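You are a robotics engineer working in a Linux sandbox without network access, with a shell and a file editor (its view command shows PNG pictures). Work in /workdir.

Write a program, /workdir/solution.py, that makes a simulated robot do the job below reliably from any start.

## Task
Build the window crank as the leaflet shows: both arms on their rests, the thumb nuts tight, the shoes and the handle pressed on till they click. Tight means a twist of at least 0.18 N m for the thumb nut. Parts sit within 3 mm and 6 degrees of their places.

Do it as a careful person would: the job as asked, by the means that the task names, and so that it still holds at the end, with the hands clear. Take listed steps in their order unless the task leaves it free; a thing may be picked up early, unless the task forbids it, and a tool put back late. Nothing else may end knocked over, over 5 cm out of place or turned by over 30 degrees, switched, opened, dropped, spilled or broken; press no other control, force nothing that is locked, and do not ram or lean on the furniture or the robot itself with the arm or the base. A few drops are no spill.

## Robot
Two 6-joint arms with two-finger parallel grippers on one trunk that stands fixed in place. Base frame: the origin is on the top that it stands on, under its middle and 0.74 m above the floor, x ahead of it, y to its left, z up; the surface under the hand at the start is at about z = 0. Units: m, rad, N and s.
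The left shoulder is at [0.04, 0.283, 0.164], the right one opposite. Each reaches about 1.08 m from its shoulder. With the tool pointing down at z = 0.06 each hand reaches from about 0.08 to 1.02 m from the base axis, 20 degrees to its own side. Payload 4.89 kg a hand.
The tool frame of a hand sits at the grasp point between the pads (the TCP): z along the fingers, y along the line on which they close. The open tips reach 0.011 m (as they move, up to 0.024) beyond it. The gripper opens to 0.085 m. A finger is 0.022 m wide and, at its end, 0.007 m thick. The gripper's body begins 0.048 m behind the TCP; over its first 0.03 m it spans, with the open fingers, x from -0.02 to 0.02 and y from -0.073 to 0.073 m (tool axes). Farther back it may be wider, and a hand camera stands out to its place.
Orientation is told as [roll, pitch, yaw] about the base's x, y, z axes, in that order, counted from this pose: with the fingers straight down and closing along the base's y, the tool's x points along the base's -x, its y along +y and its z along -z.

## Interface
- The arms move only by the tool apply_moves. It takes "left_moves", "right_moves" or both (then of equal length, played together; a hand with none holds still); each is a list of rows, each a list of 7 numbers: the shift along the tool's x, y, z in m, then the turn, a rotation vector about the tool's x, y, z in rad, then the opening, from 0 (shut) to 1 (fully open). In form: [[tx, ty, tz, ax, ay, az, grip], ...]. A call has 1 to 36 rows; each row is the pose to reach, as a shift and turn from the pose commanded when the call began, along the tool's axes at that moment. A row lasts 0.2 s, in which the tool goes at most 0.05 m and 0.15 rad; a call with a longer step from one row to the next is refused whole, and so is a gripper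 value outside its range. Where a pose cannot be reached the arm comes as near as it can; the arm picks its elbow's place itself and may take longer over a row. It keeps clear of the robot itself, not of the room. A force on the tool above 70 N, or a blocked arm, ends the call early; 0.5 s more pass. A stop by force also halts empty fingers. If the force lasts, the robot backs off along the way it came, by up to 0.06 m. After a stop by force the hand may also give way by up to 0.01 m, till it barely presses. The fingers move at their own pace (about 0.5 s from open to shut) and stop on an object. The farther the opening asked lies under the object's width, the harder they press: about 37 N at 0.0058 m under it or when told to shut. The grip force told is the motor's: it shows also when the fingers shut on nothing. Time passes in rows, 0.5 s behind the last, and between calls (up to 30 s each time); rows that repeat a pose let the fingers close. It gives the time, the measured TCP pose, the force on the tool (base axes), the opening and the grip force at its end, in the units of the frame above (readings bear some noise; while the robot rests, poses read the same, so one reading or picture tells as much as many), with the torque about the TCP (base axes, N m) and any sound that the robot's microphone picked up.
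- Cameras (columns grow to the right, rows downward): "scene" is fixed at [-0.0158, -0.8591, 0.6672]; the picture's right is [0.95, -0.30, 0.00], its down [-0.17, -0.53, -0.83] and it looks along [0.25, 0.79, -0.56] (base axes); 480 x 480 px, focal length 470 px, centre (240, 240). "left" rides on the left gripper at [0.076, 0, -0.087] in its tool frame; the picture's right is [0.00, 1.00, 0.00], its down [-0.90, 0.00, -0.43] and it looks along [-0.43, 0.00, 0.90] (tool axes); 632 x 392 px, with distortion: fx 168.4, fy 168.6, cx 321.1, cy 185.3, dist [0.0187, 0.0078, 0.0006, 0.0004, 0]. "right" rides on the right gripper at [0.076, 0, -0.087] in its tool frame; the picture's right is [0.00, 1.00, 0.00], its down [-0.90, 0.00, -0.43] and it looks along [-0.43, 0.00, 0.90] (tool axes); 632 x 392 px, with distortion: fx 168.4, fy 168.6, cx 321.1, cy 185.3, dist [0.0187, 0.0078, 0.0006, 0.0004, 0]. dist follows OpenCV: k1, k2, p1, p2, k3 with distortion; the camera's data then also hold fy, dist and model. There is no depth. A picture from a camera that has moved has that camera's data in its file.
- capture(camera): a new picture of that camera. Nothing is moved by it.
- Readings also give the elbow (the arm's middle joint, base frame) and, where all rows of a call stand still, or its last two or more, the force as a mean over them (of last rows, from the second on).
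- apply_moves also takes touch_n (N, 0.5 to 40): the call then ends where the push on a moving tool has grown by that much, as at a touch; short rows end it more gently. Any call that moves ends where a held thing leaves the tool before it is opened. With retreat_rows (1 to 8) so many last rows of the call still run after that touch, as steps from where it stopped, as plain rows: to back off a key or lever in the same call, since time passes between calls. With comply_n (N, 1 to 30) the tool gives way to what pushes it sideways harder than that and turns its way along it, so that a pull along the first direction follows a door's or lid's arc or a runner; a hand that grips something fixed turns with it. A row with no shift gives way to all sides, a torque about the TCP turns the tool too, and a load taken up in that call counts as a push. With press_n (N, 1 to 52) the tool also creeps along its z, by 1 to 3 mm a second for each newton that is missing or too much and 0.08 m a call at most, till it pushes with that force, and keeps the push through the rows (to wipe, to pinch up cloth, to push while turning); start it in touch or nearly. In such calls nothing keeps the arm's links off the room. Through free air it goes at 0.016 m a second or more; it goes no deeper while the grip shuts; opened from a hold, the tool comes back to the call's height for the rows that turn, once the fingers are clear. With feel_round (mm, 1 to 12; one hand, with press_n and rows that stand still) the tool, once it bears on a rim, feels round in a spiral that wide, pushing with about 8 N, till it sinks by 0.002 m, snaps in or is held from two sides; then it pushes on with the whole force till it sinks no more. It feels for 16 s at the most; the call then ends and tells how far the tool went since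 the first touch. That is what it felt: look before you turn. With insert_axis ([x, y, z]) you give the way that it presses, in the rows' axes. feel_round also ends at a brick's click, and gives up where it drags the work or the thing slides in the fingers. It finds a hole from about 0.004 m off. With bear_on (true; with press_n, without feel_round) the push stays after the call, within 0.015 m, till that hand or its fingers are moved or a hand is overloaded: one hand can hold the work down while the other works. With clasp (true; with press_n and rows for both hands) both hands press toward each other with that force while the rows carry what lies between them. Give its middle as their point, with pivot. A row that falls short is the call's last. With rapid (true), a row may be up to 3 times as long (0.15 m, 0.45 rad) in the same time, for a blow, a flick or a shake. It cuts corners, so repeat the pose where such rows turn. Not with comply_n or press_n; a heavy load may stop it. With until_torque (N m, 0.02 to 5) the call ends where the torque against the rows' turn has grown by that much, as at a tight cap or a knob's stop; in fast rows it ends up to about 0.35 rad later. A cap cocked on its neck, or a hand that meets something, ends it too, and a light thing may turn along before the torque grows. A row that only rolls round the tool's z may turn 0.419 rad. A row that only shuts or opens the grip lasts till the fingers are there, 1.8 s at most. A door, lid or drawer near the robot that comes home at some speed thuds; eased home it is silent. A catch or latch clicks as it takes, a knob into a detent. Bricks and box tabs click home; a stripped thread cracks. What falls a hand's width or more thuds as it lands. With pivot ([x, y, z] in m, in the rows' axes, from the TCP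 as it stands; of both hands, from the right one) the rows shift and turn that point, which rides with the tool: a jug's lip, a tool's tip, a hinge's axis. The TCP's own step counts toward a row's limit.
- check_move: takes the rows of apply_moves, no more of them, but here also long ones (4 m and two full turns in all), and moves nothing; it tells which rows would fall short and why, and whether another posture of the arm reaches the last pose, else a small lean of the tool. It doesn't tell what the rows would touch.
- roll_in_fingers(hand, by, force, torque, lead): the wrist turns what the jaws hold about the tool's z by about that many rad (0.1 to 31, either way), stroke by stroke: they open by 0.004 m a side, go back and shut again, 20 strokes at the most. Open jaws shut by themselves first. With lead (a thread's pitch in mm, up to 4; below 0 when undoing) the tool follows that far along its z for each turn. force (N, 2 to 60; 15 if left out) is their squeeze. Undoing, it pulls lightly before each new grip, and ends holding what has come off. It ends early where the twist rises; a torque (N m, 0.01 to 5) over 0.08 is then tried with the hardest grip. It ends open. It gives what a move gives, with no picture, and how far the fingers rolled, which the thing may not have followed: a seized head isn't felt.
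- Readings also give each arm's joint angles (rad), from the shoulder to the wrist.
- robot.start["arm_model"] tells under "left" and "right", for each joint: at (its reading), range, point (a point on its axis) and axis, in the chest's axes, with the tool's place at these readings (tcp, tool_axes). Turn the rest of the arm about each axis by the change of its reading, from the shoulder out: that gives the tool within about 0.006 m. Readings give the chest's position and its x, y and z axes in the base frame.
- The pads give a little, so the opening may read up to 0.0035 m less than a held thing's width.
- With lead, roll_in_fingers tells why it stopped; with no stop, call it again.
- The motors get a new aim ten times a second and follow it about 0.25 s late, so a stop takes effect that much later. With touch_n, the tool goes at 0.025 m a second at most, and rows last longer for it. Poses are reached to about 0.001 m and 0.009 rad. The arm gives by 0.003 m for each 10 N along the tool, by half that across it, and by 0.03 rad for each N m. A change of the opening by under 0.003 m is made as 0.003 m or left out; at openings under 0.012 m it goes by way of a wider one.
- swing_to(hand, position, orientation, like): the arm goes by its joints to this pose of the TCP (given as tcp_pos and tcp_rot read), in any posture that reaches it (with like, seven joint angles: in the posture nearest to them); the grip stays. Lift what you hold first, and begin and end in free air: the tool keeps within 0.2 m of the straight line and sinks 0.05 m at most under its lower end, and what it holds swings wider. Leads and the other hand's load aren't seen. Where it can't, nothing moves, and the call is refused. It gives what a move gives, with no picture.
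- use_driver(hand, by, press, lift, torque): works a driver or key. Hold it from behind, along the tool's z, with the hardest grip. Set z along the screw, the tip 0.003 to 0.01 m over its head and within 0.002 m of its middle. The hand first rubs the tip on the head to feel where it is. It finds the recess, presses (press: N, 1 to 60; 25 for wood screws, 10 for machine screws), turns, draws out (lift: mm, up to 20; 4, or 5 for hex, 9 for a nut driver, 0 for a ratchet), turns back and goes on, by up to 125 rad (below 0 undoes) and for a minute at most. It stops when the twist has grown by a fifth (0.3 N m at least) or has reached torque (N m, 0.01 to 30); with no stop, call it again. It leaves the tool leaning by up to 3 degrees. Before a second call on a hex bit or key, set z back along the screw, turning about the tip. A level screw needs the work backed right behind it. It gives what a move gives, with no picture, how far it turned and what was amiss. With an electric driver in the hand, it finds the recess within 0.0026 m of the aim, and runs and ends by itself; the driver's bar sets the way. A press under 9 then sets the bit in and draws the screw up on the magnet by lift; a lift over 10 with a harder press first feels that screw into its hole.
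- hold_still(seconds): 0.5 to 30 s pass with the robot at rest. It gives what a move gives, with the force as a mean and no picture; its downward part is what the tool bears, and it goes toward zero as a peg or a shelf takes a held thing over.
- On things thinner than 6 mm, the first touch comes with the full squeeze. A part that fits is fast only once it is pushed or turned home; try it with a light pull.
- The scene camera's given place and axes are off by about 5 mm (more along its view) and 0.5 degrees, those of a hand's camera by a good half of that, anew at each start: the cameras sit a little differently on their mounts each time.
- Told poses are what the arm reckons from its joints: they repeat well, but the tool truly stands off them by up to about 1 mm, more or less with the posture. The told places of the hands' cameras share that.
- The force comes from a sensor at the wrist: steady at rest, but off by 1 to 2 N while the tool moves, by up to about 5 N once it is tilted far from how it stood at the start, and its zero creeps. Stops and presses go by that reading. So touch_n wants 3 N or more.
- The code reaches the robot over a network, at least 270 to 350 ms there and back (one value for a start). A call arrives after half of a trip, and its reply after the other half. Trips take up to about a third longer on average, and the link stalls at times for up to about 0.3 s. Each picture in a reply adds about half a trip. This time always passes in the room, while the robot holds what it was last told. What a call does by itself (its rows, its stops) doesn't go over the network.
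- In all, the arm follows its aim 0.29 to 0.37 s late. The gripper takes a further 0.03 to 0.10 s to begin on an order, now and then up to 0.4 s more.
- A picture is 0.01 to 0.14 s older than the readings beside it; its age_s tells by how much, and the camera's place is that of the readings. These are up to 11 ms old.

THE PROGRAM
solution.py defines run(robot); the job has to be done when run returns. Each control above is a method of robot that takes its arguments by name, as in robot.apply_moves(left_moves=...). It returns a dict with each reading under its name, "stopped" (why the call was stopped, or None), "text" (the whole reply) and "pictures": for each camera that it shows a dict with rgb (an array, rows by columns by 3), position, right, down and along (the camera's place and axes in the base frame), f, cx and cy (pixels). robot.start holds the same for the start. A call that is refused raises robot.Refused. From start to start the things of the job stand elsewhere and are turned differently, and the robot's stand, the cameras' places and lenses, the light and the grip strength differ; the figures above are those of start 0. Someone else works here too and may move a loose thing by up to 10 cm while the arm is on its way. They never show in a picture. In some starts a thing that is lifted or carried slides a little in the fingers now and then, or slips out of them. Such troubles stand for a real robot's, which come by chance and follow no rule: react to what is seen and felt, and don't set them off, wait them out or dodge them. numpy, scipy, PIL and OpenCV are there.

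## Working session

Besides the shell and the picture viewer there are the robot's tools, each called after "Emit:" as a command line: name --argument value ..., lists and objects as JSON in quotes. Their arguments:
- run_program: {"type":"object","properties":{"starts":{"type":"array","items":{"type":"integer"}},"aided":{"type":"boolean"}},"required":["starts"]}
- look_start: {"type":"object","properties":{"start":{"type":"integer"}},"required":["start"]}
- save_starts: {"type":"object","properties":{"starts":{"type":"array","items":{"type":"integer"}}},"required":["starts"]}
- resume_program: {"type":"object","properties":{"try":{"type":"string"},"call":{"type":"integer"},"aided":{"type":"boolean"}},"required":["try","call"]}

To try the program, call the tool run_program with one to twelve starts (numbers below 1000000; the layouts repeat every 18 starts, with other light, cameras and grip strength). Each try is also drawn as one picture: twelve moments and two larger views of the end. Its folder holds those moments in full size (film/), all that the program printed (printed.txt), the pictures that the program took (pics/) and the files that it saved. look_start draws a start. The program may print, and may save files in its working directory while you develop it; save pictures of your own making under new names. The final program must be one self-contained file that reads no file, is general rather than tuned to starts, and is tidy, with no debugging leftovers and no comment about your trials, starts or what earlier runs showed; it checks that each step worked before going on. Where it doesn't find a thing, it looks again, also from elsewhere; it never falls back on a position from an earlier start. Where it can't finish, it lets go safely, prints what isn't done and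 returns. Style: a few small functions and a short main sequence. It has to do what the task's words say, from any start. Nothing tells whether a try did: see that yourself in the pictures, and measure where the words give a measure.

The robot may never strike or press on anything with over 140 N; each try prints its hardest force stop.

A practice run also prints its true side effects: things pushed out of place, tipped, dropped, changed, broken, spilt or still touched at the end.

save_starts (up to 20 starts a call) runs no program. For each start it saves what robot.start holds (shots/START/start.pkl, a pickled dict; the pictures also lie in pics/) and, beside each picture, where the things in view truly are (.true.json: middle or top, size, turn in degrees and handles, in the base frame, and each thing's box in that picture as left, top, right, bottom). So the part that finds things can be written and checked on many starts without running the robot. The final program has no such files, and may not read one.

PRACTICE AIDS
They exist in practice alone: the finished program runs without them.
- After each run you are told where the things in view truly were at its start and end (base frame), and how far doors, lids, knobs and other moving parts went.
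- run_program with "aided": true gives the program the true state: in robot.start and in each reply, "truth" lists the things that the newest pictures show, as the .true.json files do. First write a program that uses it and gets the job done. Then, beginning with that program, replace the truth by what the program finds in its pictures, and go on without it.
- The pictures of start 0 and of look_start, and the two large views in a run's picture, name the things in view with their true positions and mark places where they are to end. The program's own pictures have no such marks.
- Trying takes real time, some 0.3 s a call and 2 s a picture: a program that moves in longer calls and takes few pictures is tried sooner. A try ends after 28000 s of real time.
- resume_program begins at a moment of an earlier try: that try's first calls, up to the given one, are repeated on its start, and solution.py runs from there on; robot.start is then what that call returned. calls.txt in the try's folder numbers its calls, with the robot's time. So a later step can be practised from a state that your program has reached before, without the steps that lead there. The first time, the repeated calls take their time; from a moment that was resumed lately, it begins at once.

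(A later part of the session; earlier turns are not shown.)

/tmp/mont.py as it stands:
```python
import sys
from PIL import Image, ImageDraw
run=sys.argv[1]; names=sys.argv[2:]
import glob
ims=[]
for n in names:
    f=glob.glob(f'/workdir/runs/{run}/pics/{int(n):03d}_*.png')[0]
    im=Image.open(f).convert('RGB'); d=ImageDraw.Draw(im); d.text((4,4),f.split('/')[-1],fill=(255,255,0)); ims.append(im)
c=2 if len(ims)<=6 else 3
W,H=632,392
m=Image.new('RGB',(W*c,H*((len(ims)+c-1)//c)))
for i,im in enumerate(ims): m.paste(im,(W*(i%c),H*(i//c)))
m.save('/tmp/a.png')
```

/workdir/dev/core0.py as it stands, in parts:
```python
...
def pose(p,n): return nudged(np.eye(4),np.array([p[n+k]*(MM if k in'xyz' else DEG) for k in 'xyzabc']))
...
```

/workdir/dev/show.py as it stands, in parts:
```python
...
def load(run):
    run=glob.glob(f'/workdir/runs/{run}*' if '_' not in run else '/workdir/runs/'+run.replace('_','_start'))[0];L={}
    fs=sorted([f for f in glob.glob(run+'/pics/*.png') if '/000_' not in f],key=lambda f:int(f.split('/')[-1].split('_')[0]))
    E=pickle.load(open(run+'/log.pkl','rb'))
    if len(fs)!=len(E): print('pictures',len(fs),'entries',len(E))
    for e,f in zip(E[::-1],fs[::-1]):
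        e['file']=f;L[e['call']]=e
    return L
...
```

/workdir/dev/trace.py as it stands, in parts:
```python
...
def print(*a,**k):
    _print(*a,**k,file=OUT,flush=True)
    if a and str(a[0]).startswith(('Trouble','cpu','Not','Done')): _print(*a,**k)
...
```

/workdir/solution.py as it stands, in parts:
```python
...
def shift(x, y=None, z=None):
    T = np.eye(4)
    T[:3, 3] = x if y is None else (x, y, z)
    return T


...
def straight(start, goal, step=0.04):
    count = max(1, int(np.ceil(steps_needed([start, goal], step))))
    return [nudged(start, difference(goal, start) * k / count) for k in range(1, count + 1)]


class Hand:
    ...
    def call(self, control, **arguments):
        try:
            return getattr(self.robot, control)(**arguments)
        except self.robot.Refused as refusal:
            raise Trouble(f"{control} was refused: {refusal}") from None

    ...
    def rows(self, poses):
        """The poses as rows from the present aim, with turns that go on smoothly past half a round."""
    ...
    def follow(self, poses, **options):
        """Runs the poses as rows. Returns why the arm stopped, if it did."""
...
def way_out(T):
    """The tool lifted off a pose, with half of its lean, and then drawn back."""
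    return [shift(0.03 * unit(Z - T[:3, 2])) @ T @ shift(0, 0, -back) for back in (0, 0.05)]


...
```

View /tmp/a.png

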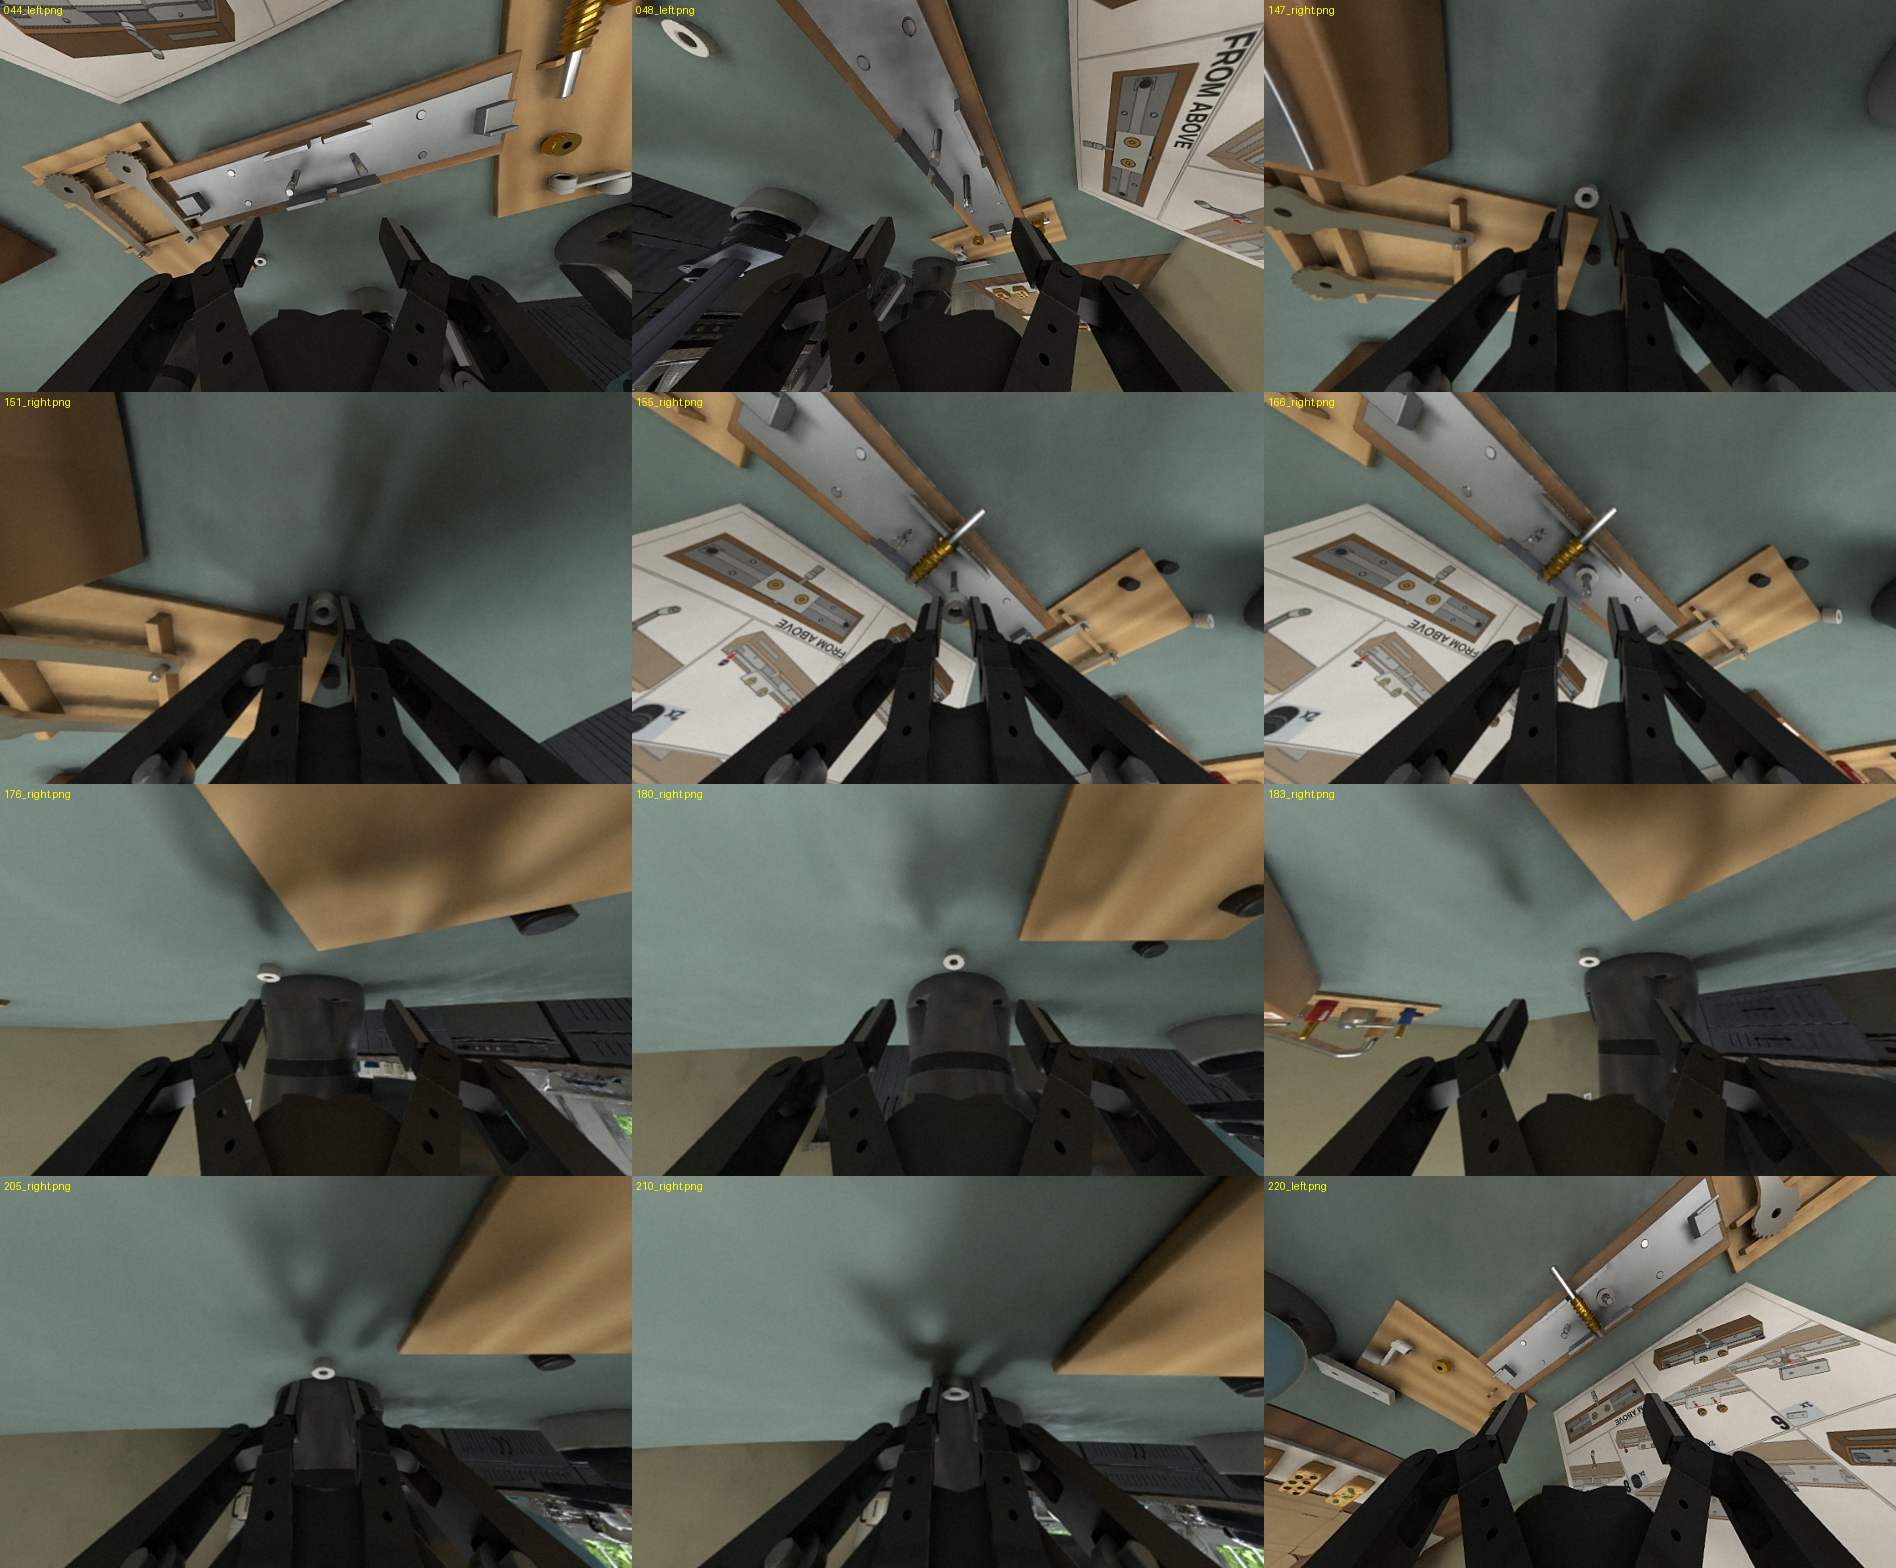

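```bash
cd /workdir; cat src/70_cell.py; sed -n '/^def recover/,$p' src/90_job.py; cat mk
```

```text
# ---------------------------------------------------------------- the workplace and ways through it

# Distances that an arm keeps from the robot itself. The robot's own guard has nothing against the first.
BERTHS = np.arange(38, 12, -4) * MM
PLAY = 9 * MM  # how much wider than a part the fingers open
SKIES = (0.08, 0.15, 0.19)  # heights of travel; a part is carried at the lowest that is clear
CEILING = 0.96  # a lamp hangs over the bench
MAST = np.r_[balls_along([0, 0, 0.03], [0, 0, 0.08], 0.06, 2), balls_along([0.04, 0, 0.09], [-0.08, 0, 0.09], 0.035, 4),
             balls_along([-0.01, 0, 0.1], [-0.2, 0, 1.0], 0.04, 16)]


def ground_index(points):
    cells = np.round((points[..., :2] - GROUND[0, 0, :2]) / PITCH).astype(int)
    return tuple(np.clip(cells, 0, np.array(GROUND.shape[:2]) - 1).T)


def way_out(T):
    """The tool lifted off a pose, with half of its lean, and then drawn back."""
    return [shift(0.03 * unit(Z - T[:3, 2])) @ T @ shift(0, 0, -back) for back in (0, 0.05)]


class Cell:
    """The robot's hands and what is known of the bench. Whatever else stands on it counts as clutter."""

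    def __init__(self, robot):
        self.hands = [Hand(robot, side) for side in ("left", "right")]
        self.things = [Thing("foot", shift(carry(hand.arm.mirror, hand.arm.root) * [1, 1, 0])) for hand in self.hands]
        self.base = None
        self.wall = 0.63  # how far ahead the bench ends
        self.clutter_top, self.clutter_gaps = 0.0, np.ones(GROUND.shape[:2])
        self.placing = None  # the part that is being built in, and its seat
        self.berth, self.play = BERTHS[0], PLAY
        self.barred = []  # what has proved impossible: a hand, its pose and the other arm's angles
        self.dice = np.random.default_rng(0)

    def other(self, hand):
        return self.hands[hand is self.hands[0]]

    def all(self, kind):
        """The things of the kind, apart from those that are missed so often that they may only look like it."""
        return [thing for thing in self.things if thing.kind == kind and thing.misses < 3]

    def besides(self, *things):
        return [thing for thing in self.things if thing not in things]

    def heard_click(self):
        """Whether there has been a click since the last part was fetched."""
        return any("snap" in hand.heard for hand in self.hands)

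    def room(self, balls, but=()):
        """How far the balls keep from the table, the wall, the lamp, the clutter and the known things."""
        centres, radii = balls[:, :3], balls[:, 3]
        clutter = np.hypot(self.clutter_gaps[ground_index(centres)], np.maximum(centres[:, 2] - self.clutter_top, 0))
        gaps = np.min([clutter, centres[:, 2], CEILING - centres[:, 2], self.wall - centres[:, 0]], axis=0)
        least = (gaps - radii).min()
        for thing in self.besides(*but, *(hand.load for hand in self.hands)):
            near = np.linalg.norm(centres - thing.pose[:3, 3], axis=1) - radii < thing.shape.size + least
            if least > 0 and near.any():
                least = min(least, (thing.shape.clearance(thing.pose, centres[near]) - radii[near]).min())
        return least

    def clear(self, hand, angles, others, margin, gaps=None, but=()):
        """Whether the arm at these angles is clear of the room, of itself and of the other arm in one of its postures.
        The fingers are taken with the given gaps, or else as they are now and with their load."""
        if angles is None:
            return False
        T, root, forearm, front = hand.arm.chain(angles)
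        points = [finger_points(gap) for gap in gaps or [hand.opening]]
        if hand.load and not gaps:
            points.append(carry(hand.hold, hand.load.shape.skin))
        fingers = np.pad(carry(T, np.concatenate(points)), ((0, 0), (0, 1)))
        if self.room(fingers, but) < margin or self.room(np.r_[forearm, front], but) < 6 * MM:
            return False
        fingers = fingers[::5]
        tool, moving = np.r_[front[-10:], fingers], np.r_[root[9:], forearm, front, fingers]
        own = min(ball_gap(root, np.r_[front, tool]), ball_gap(MAST, moving) + 0.022)
        if own < self.berth or ball_gap(forearm, tool) < 0.02:
            return False
        barred = [q for who, pose, q in self.barred if who is hand and steps_needed([pose, T], 0.02) < 1]
        return any(ball_gap(moving, np.concatenate(self.other(hand).arm.chain(q)[1:])) > self.berth
                   and all(np.abs(q - bar).max() > 0.1 for bar in barred) for q in others)

    def reaches(self, hand, poses, margin, **how):
        """Whether the hand can take these poses, and rise from the last, once the other arm has made room."""
        return all(self.clear(hand, hand.arm.solve(T), PARKS, margin, **how) for T in [*poses, *way_out(poses[-1])])

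    def bar(self, hand, T):
        """Keeps the hand from this pose for the rest of the step."""
        self.barred += [(hand, T, park) for park in PARKS]

    def rise(self, hand, T, sky, others):
        """Rows from T straight up to the travelling height, as far as they are clear, with a pause at the top."""
        lift = max(sky - T[2, 3], min(0.035, SKIES[-1] - T[2, 3]))
        rows = straight(T, shift(lift * Z) @ T, 0.02) if lift > 0.005 else []
        rows = list(itertools.takewhile(lambda T: self.clear(hand, hand.arm.solve(T), others, 0.1 * MM), rows))
        return rows + rows[-1:]

    def sweep(self, hand, stations, sky, others):
        """Rows that go by the joints through the stations, high except near both ends. None if they are not clear."""
        ends = [hand.arm.chain(q)[0][:3, 3] for q in (stations[0], stations[-1])]
        rows = []
        for a, b in zip(stations, stations[1:]):
            count = int(10 * steps_needed([hand.arm.chain(q)[0] for q in np.linspace(a, b, 11)], 0.042)) + 1
            for q in np.linspace(a, b, count + 1)[1:]:
                rows.append(hand.arm.chain(q)[0])
                x, y, z = rows[-1][:3, 3]
                floor = min([sky] + [end[2] + 0.4 * np.hypot(x - end[0], y - end[1]) for end in ends]) - 0.015
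                margin = np.interp(min(np.linalg.norm(rows[-1][:3, 3] - end) for end in ends), (0.01, 0.05), (4, 15))
                if z < floor or not self.clear(hand, q, others, margin * MM):
                    return None
            rows.append(rows[-1])
        return rows

    def route(self, hand, goal, others, then):
        """Rows to the goal: up, across and down, with detours where needed. None if no clear way is found, or if the
        robot would be in its own way at the poses to follow."""
        here, there = hand.arm.solve(hand.aim), hand.arm.solve(goal)
        if not (self.clear(hand, there, others, MM)
                and all(self.clear(hand, hand.arm.solve(T), others, -np.inf) for T in then)):
            return None
        for sky in SKIES[int(not hand.load and distance(hand.aim, goal) > 0.12):]:
            up, down = self.rise(hand, hand.aim, sky, others), self.rise(hand, goal, sky, others)
            start = hand.arm.solve(up[-1]) if up else hand.angles if here is None else here
            end = hand.arm.solve(down[-1]) if down else there
            for attempt in range(160 if sky == SKIES[-1] else 1):
                detour = [self.waypoint(hand, start + share * (end - start), attempt % 2)
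                          for share in np.sort(self.dice.random(min(2, -(-attempt // 50))))]
                rows = all(q is not None for q in detour) and self.sweep(hand, [start, *detour, end], sky, others)
                if rows:
                    return up + rows + down[-3::-1] + [goal]
        return None

    def waypoint(self, hand, angles, by_joints):
        """Joint angles some way off the given ones, by chance."""
        if by_joints:
            return hand.arm.solve(hand.arm.chain(angles + self.dice.normal(0, 0.3, 6))[0])
        return hand.arm.solve(shift(self.dice.normal([0.02, 0, 0.06], [0.07, 0.09, 0.06])) @ hand.arm.chain(angles)[0])

    def drive(self, hand, rows):
        stopped = hand.follow(rows)
        if stopped:
            self.bar(hand, rows[-1])
            raise Trouble(f"the {hand.side} hand was stopped on its way: {stopped}")

    def go(self, hand, goal, then=()):
        """Goes to the goal by a clear way that the robot's own guard allows, too. Returns whether there was one."""
        for _ in range(4):
            rows = self.route(hand, goal, [self.other(hand).angles], then)
            if not rows:
                break
            objection = hand.objection([*rows, *then])
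            if objection is None:
                self.drive(hand, rows)
                return True
            self.barred.append((hand, objection, self.other(hand).angles))
        return False

    def park(self, hand, parks=PARKS):
        return any(self.go(hand, hand.arm.chain(park)[0]) for park in parks)

    def travel(self, hand, goal, then=()):
        """Takes the hand to the goal, after the other arm has made room for it and for the poses to follow."""
        for last in (False, True):
            if self.go(hand, goal, then) or any(
                    self.route(hand, goal, [park], then) and self.park(self.other(hand), [park])
                    and self.go(hand, goal, then) for park in PARKS):
                return
            if last or not self.park(hand):
                self.bar(hand, goal)
                raise NoWay(f"there is no clear way for the {hand.side} hand")

    def robot_balls(self, hand):
        """Balls that fill what the hand's camera may see of the robot, apart from its own gripper."""
        balls = [*hand.arm.chain(hand.angles)[1:3], *self.other(hand).arm.chain(self.other(hand).angles)[1:], MAST]
        return np.concatenate(balls) + [0, 0, 0, 0.012]

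    def look(self, hand):
        return View(hand.call("capture", camera=hand.side)["pictures"][hand.side], hand, self.robot_balls(hand))

    def viewpoints(self, point, reach, hands, unlike, facing):
        """Hands and tool poses that show the point from about this far, best first: from another side than the
        given views, or in the given direction."""
        options = []
        for hand, yaw, lean, further in itertools.product(
                hands, np.arange(0, 360, 20), (0, -20, 20, -40), (0, 0.04, 0.1, 0.18)):
            T = turn(yaw * DEG * Z) @ turn(lean * DEG * Y) @ DOWN
            sight = T[:3, :3] @ unit([-np.interp(reach, (0.15, 0.2), (0.4, 0.15)), 0, 1])
            T = shift(point - (reach + further) * sight) @ T @ shift(-MOUNT[:3, 3])
            angles = hand.arm.solve(T)
            if angles is not None:
                cost = 12 * sum(max(0, 0.65 - angle_between(sight, point - view.eye)) for view in unlike)
                cost += 6 * angle_between(sight, facing) if facing is not None else abs(lean) / 25
                options.append((cost + 25 * further + 0.15 * np.abs(angles - hand.angles).sum(), hand, T))
        for _, hand, T in sorted(options, key=lambda option: option[0]):
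            if self.reaches(hand, [T], 12 * MM, gaps=[FULL]) and self.in_sight(point, carry(T, MOUNT[:3, 3])):
                yield hand, T

    def in_sight(self, point, eye):
        tall = self.all("base") + self.all("leaflet") + self.all("foot")
        above = point[None] + unit(eye - point) * 0.015
        return not any(thing.shape.hides(thing.pose, above, eye).any() for thing in tall)

    def look_at(self, point, reach, hands=None, unlike=(), facing=None):
        hands = [hand for hand in hands or self.hands if not hand.load]
        for hand, T in itertools.islice(self.viewpoints(point, reach, hands, unlike, facing), 0, 15, 3):
            with contextlib.suppress(NoWay):
                self.travel(hand, T)
                if hand.gap < FULL:
                    hand.set_gap(FULL)
                return self.look(hand)
        raise NoWay(f"no hand can look at {np.round(point, 3)}")

    def move_base(self, T):
        self.base.pose = T
        for thing in self.things:
            if thing.seat is not None:
                thing.pose = T @ thing.seat


#!/bin/bash
# mk [resume-checkpoint] [stop] [experiment-file]
cd /workdir; cat src/*.py dev/trace.py > solution.py; echo "RESUME=${1:+'$1'}${1:-None}" | sed "s/'\(.*\)'.*/'\1'/" >> solution.py; echo "STOP=${2:-99}" >> solution.py; [ -n "$3" ] && cat $3 >> solution.py; python3 -m py_compile solution.py; tail -n 2 solution.py | cut -c1-100
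```

```bash
cd /workdir; cat src/60_hand.py; python3 - <<'E'
import json,glob
for n in ['166_right','176_right','180_right','183_right','205_right','210_right','220_left','223_left','230_left','233_left','427_left']:
    d=json.load(open(f'runs/070_start214/pics/{n}.json')); print(n,{k:d[k] for k in d if k in('position','along','clock','time')})
E
python3 /tmp/mont.py 070_start214 223 230 233 452 456 461
```

```text
# ---------------------------------------------------------------- the hands

FULL = 0.085
TIGHT = 0.27  # N m, half as much again as the nuts need


class Trouble(Exception):
    """A step went wrong or cannot be done as things stand."""


class NoWay(Trouble):
    """The planned pose cannot be reached; nothing is amiss with the work."""


def tip_reach(opening):
    """How far the finger tips stand beyond the TCP: they swing forward as they shut."""
    return np.sqrt(0.0575 ** 2 - (opening / 2 - 0.0057) ** 2) - 0.033


@functools.lru_cache(64)
def finger_points(opening):
    """Points on the skin of both fingers, in the tool frame."""
    pad = [(x, y, z) for x in (-11, -5.5, 0, 5.5, 11) for y in (0, 7) for z in (0, 6, 12, 20, 28, 37)]
    back = [(x, y, z) for x in (-8, 0, 8) for y, z in ((11, 9), (15, 17), (20, 26), (26, 36), (32, 46), (34, 58))]
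    links = [(x, y, z) for x in (-19.5, 19.5) for y, z in ((7, 40), (2, 46), (12, 46), (7, 54), (7, 62))]
    points = np.array(pad + back + links) * MM * [1, 1, -1] + [0, opening / 2, tip_reach(opening)]
    return np.r_[points, points * [1, -1, 1]]


def gripper_shape(opening):
    s, tip, inner = Shape(), tip_reach(opening) / MM, opening / 2 / MM
    for k in (-1, 1):
        s.box((-11, 11), (k * (inner + 1.5), k * (inner + 7)), (tip - 38, tip - 1.5))
        s.box((-8, 8), (k * (inner + 5), k * (inner + 13)), (tip - 45, tip - 7))
        s.box((-20, 20), (k * (0.72 * inner + 2), k * (inner + 34)), (-90, tip - 42))
    return s.box((-20, 20), (-75, 75), (-140, -50)).box((-38, 38), (-75, 75), (-140, -70))


def steps_needed(poses, step):
    gaps = np.array([difference(b, a) for a, b in zip(poses, poses[1:])])
    return max(np.linalg.norm(gaps[:, :3], axis=1).max() / step, np.linalg.norm(gaps[:, 3:], axis=1).max() / 0.14)


def straight(start, goal, step=0.04):
    count = max(1, int(np.ceil(steps_needed([start, goal], step))))
    return [nudged(start, difference(goal, start) * k / count) for k in range(1, count + 1)]


class Hand:
    def __init__(self, robot, side):
        self.robot, self.side = robot, side
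        self.arm = Arm(robot.start, side)
        self.mount, self.table_hue = MOUNT, None
        self.skew = np.eye(4)  # where this hand sees the base, in the frame of the base
        self.load, self.hold = None, None  # the part in the fingers, and its pose in the tool frame
        self.source = None  # the pose in which that part lay
        self.gap, self.heard = FULL, ""
        self.read(robot.start)
        self.aim = self.pose

    def read(self, reply):
        self.reply = reply
        self.heard += str(reply.get("heard", ""))
        self.pose = shift(reply[self.side + "_tcp_pos"])
        self.pose[:3, :3] = Rotation.from_euler("xyz", reply[self.side + "_tcp_rot"]).as_matrix() @ DOWN[:3, :3]
        self.angles = np.array(reply[self.side + "_joint angles"])[JOINTS]
        self.opening = reply[self.side + "_opening"]
        self.force = np.array(reply[self.side + "_force"])
        if self.load:
            self.load.pose = self.pose @ self.hold

    def call(self, control, **arguments):
        try:
            return getattr(self.robot, control)(**arguments)
        except self.robot.Refused as refusal:
            raise Trouble(f"{control} was refused: {refusal}") from None

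    def carry_as(self, T):
        """Notes the load's present pose."""
        self.load.pose, self.hold = T, inv(self.pose) @ T

    def check_load(self):
        """Raises Trouble if the fingers have lost their load, and notes where the part may have landed."""
        if self.load and self.opening < 0.6 * self.load.width:
            part, self.load = self.load, None
            part.fallen = True
            part.pose = shift(*part.middle[:2], 0.012) @ shift(-middle_of(part.kind))
            raise Trouble(f"the {part.kind} slipped out of the fingers")

    def rows(self, poses):
        """The poses as rows from the present aim, with turns that go on smoothly past half a round."""
        rows, last = [], np.zeros(3)
        for T in inv(self.aim) @ np.array(poses):
            ways = rotvec(T) - np.outer((0, 1, -1), unit(rotvec(T) + 1e-12) * 2 * np.pi)
            last = min(ways, key=lambda way: np.linalg.norm(way - last))
            rows.append([*map(float, T[:3, 3]), *map(float, last), self.gap / FULL])
        return {self.side + "_moves": rows}

    def objection(self, poses):
        """The first of the poses that the robot's own guard would keep the arm from, if there is one."""
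        poses = [poses[k] for k in np.linspace(len(poses) - 1, 0, min(len(poses), 36)).round().astype(int)[::-1]]
        short = re.search(r"fall short: row (\d+)", self.call("check_move", **self.rows(poses))["text"])
        return poses[int(short[1]) - 1] if short else None

    def follow(self, poses, **options):
        """Runs the poses as rows. Returns why the arm stopped, if it did."""
        while poses:
            poses = [T for a, b in zip([self.aim, *poses], poses) for T in straight(a, b, 0.048)]
            run, poses = poses[:36], poses[36:]
            self.read(self.call("apply_moves", **self.rows(run), **options))
            aim = run[-1]
            error = difference(self.pose, aim)
            if self.reply["stopped"] or "press_n" in options or np.linalg.norm(error[:3]) > 3 * MM:
                self.aim = self.pose
            else:
                self.aim = nudged(aim, error * np.repeat([1.0 if distance(aim, self.aim) > 0.04 else 0.4, 0.3], 3))
            self.check_load()
            if self.reply["stopped"] or distance(self.pose, aim) > 0.02 and not options:
                return self.reply["stopped"] or "it fell short"
        return None

    def glide(self, goal, step=0.04, **options):
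        return self.follow(straight(self.aim, goal, step), **options)

    def settle(self, goal):
        """Goes to the pose, and tries again while the joints' friction leaves the tool off it."""
        for _ in range(5):
            self.glide(goal)
            if distance(self.pose, goal) < 0.3 * MM and np.linalg.norm(difference(self.pose, goal)[3:]) < 0.25 * DEG:
                break

    def press(self, force, way=None, rows=2, **options):
        """Pushes along the tool, or in the given direction."""
        if way is not None:
            options["insert_axis"] = [float(c) for c in way @ self.aim[:3, :3]]
        self.follow([self.aim] * rows, press_n=force, **options)

    def screw(self):
        """Rolls the nut between the fingers down its thread. Returns whether it came tight."""
        for _ in range(5):
            self.read(self.call("roll_in_fingers", hand=self.side, by=31, force=20, torque=TIGHT, lead=1.5))
            self.aim = self.pose
            if "stopped:" in self.reply["text"]:
                break
        return "torque asked for" in self.reply["text"]

    def set_gap(self, gap):
        self.gap = float(np.clip(gap, 0, FULL))
        self.follow([self.aim])

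    def let_go(self, play=8 * MM):
        self.load = None
        self.set_gap(self.opening + play)

    def strain(self, T):
        """How unlike the arm's ease a tool pose is."""
        angles = self.arm.solve(T)
        if angles is None:
            return np.inf
        return (angle_between(T[:3, 2], -Z) / (35 * DEG)) ** 2 + 0.12 * np.abs(angles - EASE).sum()


166_right {'position': [0.3068, -0.0407, 0.2384], 'along': [0.3257, 0.2992, -0.8969]}
176_right {'position': [0.2897, 0.3218, 0.0767], 'along': [-0.854, 0.3108, -0.4173]}
180_right {'position': [0.2823, 0.4266, 0.1445], 'along': [-0.7132, -0.0021, -0.701]}
183_right {'position': [0.2844, 0.3259, 0.0957], 'along': [-0.6969, 0.5828, -0.4181]}
205_right {'position': [0.2995, 0.4272, 0.0957], 'along': [-0.8246, 0.0036, -0.5658]}
210_right {'position': [0.2812, 0.4291, 0.0662], 'along': [-0.8249, -0.003, -0.5653]}
220_left {'position': [0.3352, 0.0026, 0.3028], 'along': [0.3334, -0.2755, -0.9016]}
223_left {'position': [0.477, -0.062, 0.2751], 'along': [-0.6724, 0.2447, -0.6986]}
230_left {'position': [0.3146, 0.4277, 0.0926], 'along': [-0.9104, 0.0018, -0.4138]}
233_left {'position': [0.2628, 0.2464, 0.1201], 'along': [-0.4562, 0.7878, -0.4138]}
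427_left {'position': [0.1596, 0.4693, 0.3077], 'along': [0.2133, 0.374, -0.9025]}
```

View /tmp/a.png

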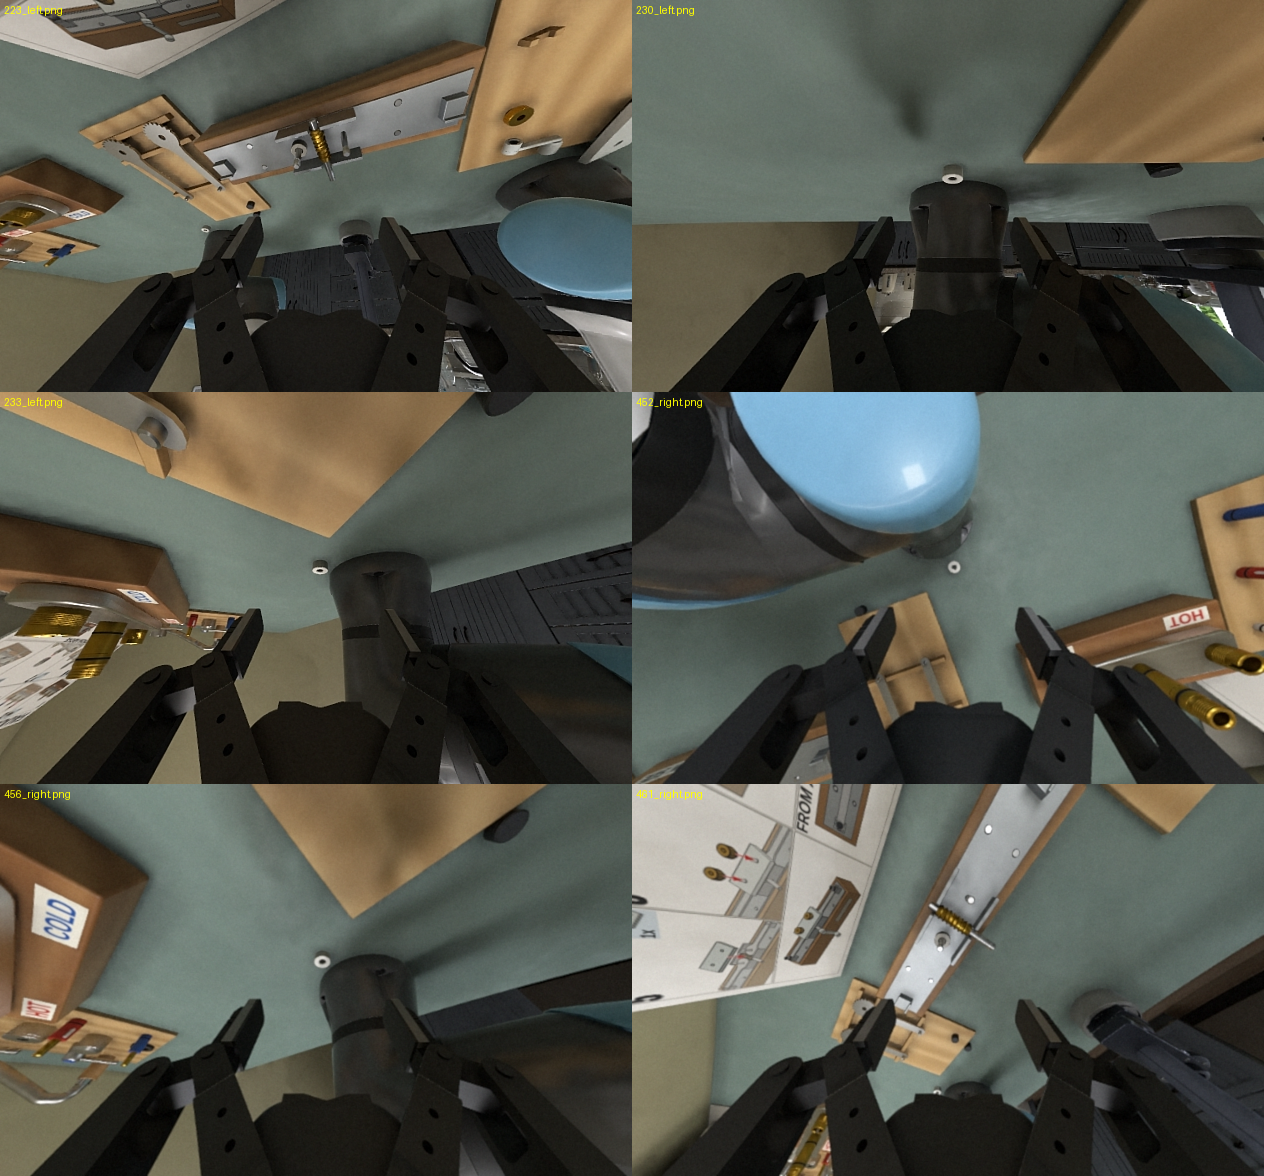

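```bash
cd /workdir; cp solution.py /tmp/solution_070.py; rm -rf /tmp/src_final070; cp -r src /tmp/src_final070; cat src/*.py > solution.py; cat >> solution.py <<'E'


def run(robot):
    hand = Hand(robot, "right")
    hand.gap = 0.0
    print(hand.pose.round(3), hand.opening, hand.angles.round(2), robot.start["left_joint angles"])
    T = hand.aim
    ways = {"way_out": way_out(T)[0], "back": T @ shift(0, 0, -0.03), "up": shift(0.03 * Z) @ T, "x": shift(0.03, 0, 0.003) @ T}
    for name, goal in ways.items():
        print(name, hand.call("check_move", **hand.rows(straight(T, goal, 0.01)))["text"][:600])
    print(hand.follow(straight(T, ways["way_out"], 0.01)), hand.reply["text"][:900])
    print(hand.pose.round(3))
    print(hand.follow(straight(hand.aim, hand.aim @ shift(0, 0, -0.03), 0.01)), hand.reply["text"][:900])
    print(hand.pose.round(3))
    print(hand.follow(straight(hand.aim, shift(0.03, 0, 0.003) @ hand.aim, 0.01)), hand.reply["text"][:900])
    print(hand.pose.round(3))
E
sed -n '/^def attempt/,$p' src/90_job.py; grep -n "def tidy_up" -A28 src/90_job.py
```

```text
def attempt(cell, step, tries=16):
    """Tries a step until it works, with the arms nearer to the robot itself each time. Returns whether it did."""
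    cell.barred, cell.placing = [], None
    for tried in range(tries):
        cell.berth = BERTHS[:tried + 1][-1]
        try:
            if tried:
                free_hands(cell)
            if tried and step is not get_to_know:
                find_base_again(cell)
            if cell.placing:
                review(cell, *cell.placing)
            step(cell)
            return True
        except (Trouble, ValueError, cv2.error) as trouble:  # the last two: a picture that allows no fit
            print(f"Trouble: {trouble}")
    return False


def withdraw(cell):
    """Leaves the work, with both hands empty and clear of it."""
    cell.barred = []
    with contextlib.suppress(Trouble):
        free_hands(cell)
    for hand in cell.hands:
        with contextlib.suppress(Trouble):
            cell.park(hand)


def run(robot):
    cell = Cell(robot)
    for done, (_, step) in enumerate(STEPS):
        if not attempt(cell, step):
            print("Not done:", ", ".join(name for name, _ in STEPS[done:]))
            break
    withdraw(cell)
```

Emit:
resume_program --try "070_start214" --call 175

```text
start 214: the program ran to its end; ended at 417 s after 7 calls; force stops 0; side effects: crank bushing1 is still touched; picture: runs/071_start214/film.png
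truly, at the start (base frame, m): crank operator base middle [0.364, -0.02, 0.056], turned -93.0 degrees; bushing middle [0.204, 0.164, 0.006], turned -114.0 degrees; gear arm middle [0.373, 0.32, 0.028], turned 180.0 degrees; bushing middle [0.178, 0.361, 0.011], turned 88.0 degrees; gear arm middle [0.373, 0.23, 0.028], turned 180.0 degrees; worm shaft middle [0.386, -0.274, 0.025], turned -87.0 degrees; gear cover middle [0.199, -0.438, 0.013], turned 8.0 degrees; slide shoe middle [0.223, 0.218, 0.016], turned -150.0 degrees; thumb nut middle [0.41, -0.308, 0.018], turned -79.0 degrees; slide shoe middle [0.176, 0.236, 0.007], turned 146.0 degrees; thumb nut middle [0.276, -0.293, 0.018], turned -122.0 degrees; gear parts board middle [0.33, 0.275, 0.011], turned -90.0 degrees; leaflet middle [0.594, -0.015, 0.133], turned -90.0 degrees; worm parts board middle [0.314, -0.329, 0.013], turned -87.0 degrees; faucet body middle [0.4, 0.64, 0.071], turned -90.0 degrees
truly, at the end (base frame, m): crank operator base middle [0.364, -0.02, 0.056], turned -93.0 degrees; bushing middle [0.365, 0.012, 0.072], turned -173.0 degrees; gear arm middle [0.373, 0.32, 0.028], turned 180.0 degrees; bushing middle [0.192, 0.428, 0.014], turned 111.0 degrees; gear arm middle [0.373, 0.23, 0.028], turned 180.0 degrees; worm shaft middle [0.35, -0.019, 0.08], turned -93.0 degrees; gear cover middle [0.199, -0.438, 0.013], turned 8.0 degrees; slide shoe middle [0.223, 0.218, 0.016], turned -150.0 degrees; thumb nut middle [0.41, -0.309, 0.018], turned -79.0 degrees; slide shoe middle [0.176, 0.236, 0.007], turned 146.0 degrees; gear parts board middle [0.33, 0.275, 0.011], turned -90.0 degrees; faucet body middle [0.4, 0.64, 0.071], turned -90.0 degrees
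0.022
right_grip_force: 40.0
right_joint angles: [1.15, 1.15, 0.0, 0.609, 1.524, 1.098, -2.053]
right_elbow: [0.2121, -0.0631, 0.338]
right hand out of reach, approached as far as the arm can: row 1 (row 1: the arm would meet the robot's body; short by 0.005 m and 0.0 rad)
right joints allow a turn about the tool's z of: [0.0, 0.0]
chest position: [0.0001, -0.0001, 0.1641]
chest axes: [[1.0, 0.0, 0.0], [0.0, 1.0, 0.0], [0.0, 0.0, 1.0]]
[[ 0.866  0.005 -0.5    0.172]
 [ 0.003 -1.    -0.004  0.428]
 [-0.5    0.002 -0.866  0.032]
 [ 0.     0.     0.     1.   ]]
it fell short clock: 415.1
left_tcp_pos: [0.2872, 0.2856, 0.6282]
left_tcp_rot: [-0.001, 0.0, -0.003]
left_force: [0.2, -0.3, 0.1]
left_wrist_torque: [0.03, 0.02, 0.02]
left_opening: 0.0847
left_grip_force: 0.1
left_joint angles: [0.0, -0.298, 0.0, 0.998, 0.7, 1.569, -0.002]
left_elbow: [-0.065, 0.4131, 0.57]
right_tcp_pos: [0.1741, 0.4275, 0.0349]
right_tcp_rot: [0.002, -0.525, -3.138]
right_force: [0.7, 0.1, -0.4]
right_wrist_torque: [0.02, 0.18, 0.04]
right_opening: 0.022
right_grip_force: 39.7
right_joint angles: [1.147, 1.148, 0.0, 0.604, 1.517, 1.098, -2.054]
right_elbow: [0.213, -0.0642, 0.339]
right hand out of reach, approached as far as the arm can: row 1 (row 1: the arm would meet the robot's body; short by 0.006 m and 0.0 rad)
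right joints allow a turn about the tool's z of: [0.0, 0.0]
chest position: [0.0001, -0.0001, 0.1641]
chest axes: [[1.0, 0.0, 0.0], [0.0, 1.0, 0.0], [0.0, 0.0, 1.0]]
[[ 0.865  0.005 -0.501  0.174]
 [ 0.003 -1.    -0.004  0.428]
 [-0.501  0.002 -0.865  0.035]
 [ 0.     0.     0.     1.   ]]
None clock: 416.9
left_tcp_pos: [0.2873, 0.2856, 0.6282]
left_tcp_rot: [-0.001, 0.0, -0.003]
left_force: [0.3, -0.9, -0.2]
left_wrist_torque: [0.1, 0.03, 0.03]
left_opening: 0.0847
left_grip_force: 0.1
left_joint angles: [0.0, -0.298, 0.0, 0.998, 0.7, 1.569, -0.002]
left_elbow: [-0.065, 0.4131, 0.57]
right_tcp_pos: [0.2043, 0.4279, 0.0378]
right_tcp_rot: [0.002, -0.525, -3.138]
right_force: [0.5, 0.0, 0.0]
right_wrist_torque: [0.06, 0.13, 0.04]
right_opening: 0.022
right_grip_force: 39.6
right_joint angles: [1.117, 1.185, 0.0, 0.518, 1.45, 1.105, -2.089]
right_elbow: [0.2269, -0.0631, 0.324]
right joints allow a turn about the tool's z of: [5.061, -0.873]
chest position: [0.0001, -0.0001, 0.1641]
chest axes: [[1.0, 0.0, 0.0], [0.0, 1.0, 0.0], [0.0, 0.0, 1.0]]
[[ 0.865  0.005 -0.501  0.204]
 [ 0.003 -1.    -0.004  0.428]
 [-0.501  0.002 -0.865  0.038]
 [ 0.     0.     0.     1.   ]]
```

```bash
cd /workdir; head -22 runs/071_start214/printed.txt | cut -c1-700; grep -n "def free_hands" -A22 src/90_job.py; grep -n "PARKS" src/50_arm.py; grep -n "way_out\|back_out" src/*.py
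```

```text
[[ 0.865  0.004 -0.501  0.172]
 [ 0.003 -1.    -0.002  0.428]
 [-0.501  0.    -0.865  0.03 ]
 [ 0.     0.     0.     1.   ]] 0.022 [ 1.15  1.15  0.61  1.53  1.1  -2.05] [0.0, -0.298, 0.0, 0.998, 0.7, 1.569, -0.002]
way_out right hand would fall short: row 1, 2, 3, 4 (row 1: the arm would meet the robot's body; short by 0.005 m and 0.0 rad; no clear posture reaches the last pose from here)
back every row is in reach
up right hand would fall short: row 1, 2, 3 (row 1: the arm would meet the robot's body; short by 0.009 m and 0.0 rad; no clear posture reaches the last pose from here)
x every row is in reach
it fell short clock: 414.0
left_tcp_pos: [0.2872, 0.2856, 0.6282]
left_tcp_rot: [-0.001, 0.0, -0.003]
left_force: [0.4, -0.7, 0.0]
left_wrist_torque: [0.08, 0.05, 0.02]
left_opening: 0.0847
left_grip_force: 0.1
left_joint angles: [0.0, -0.298, 0.0, 0.998, 0.7, 1.569, -0.002]
left_elbow: [-0.065, 0.4131, 0.57]
right_tcp_pos: [0.1719, 0.4284, 0.0317]
right_tcp_rot: [0.002, -0.524, -3.138]
right_force: [0.4, 0.2, 0.1]
right_wrist_torque: [0.03, 0.1, 0.04]
right_opening: 0.022
327:def free_hands(cell):
328-    """Backs both hands away from the work, and lays down what they still hold."""
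329-    for hand in cell.hands:
330-        if hand.load:
331-            put_back(cell, hand)
332-        elif hand.pose[2, 3] < 0.15:
333-            hand.let_go()
334-            back_out(hand, 0.04)
335-
336-
337-def attempt(cell, step, tries=16):
338-    """Tries a step until it works, with the arms nearer to the robot itself each time. Returns whether it did."""
339-    cell.barred, cell.placing = [], None
340-    for tried in range(tries):
341-        cell.berth = BERTHS[:tried + 1][-1]
342-        try:
343-            if tried:
344-                free_hands(cell)
345-            if tried and step is not get_to_know:
346-                find_base_again(cell)
347-            if cell.placing:
348-                review(cell, *cell.placing)
349-            step(cell)
5:PARKS = [np.array([pan, -0.3, 1.0, 0.7, np.pi / 2, 0.0]) for pan in (-0.7, 0.0, 0.55)]
src/70_cell.py:17:def way_out(T):
src/70_cell.py:85:        return all(self.clear(hand, hand.arm.solve(T), PARKS, margin, **how) for T in [*poses, *way_out(poses[-1])])
src/80_handling.py:135:def back_out(hand, way=0.03):
src/80_handling.py:142:    cell.travel(hand, T @ shift(0, 0, -0.035), [T, *way_out(T)])
src/80_handling.py:156:        back_out(hand)
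src/80_handling.py:161:    cell.drive(hand, straight(hand.aim, way_out(hand.aim)[0], 0.01))
src/80_handling.py:189:    back_out(hand)
src/80_handling.py:198:        return back_out(hand)
src/80_handling.py:268:            return back_out(hand)
src/90_job.py:82:    back_out(hand, 0.045)
src/90_job.py:196:    back_out(hand)
src/90_job.py:252:            back_out(hand)
src/90_job.py:269:        back_out(hand)
src/90_job.py:334:            back_out(hand, 0.04)
```

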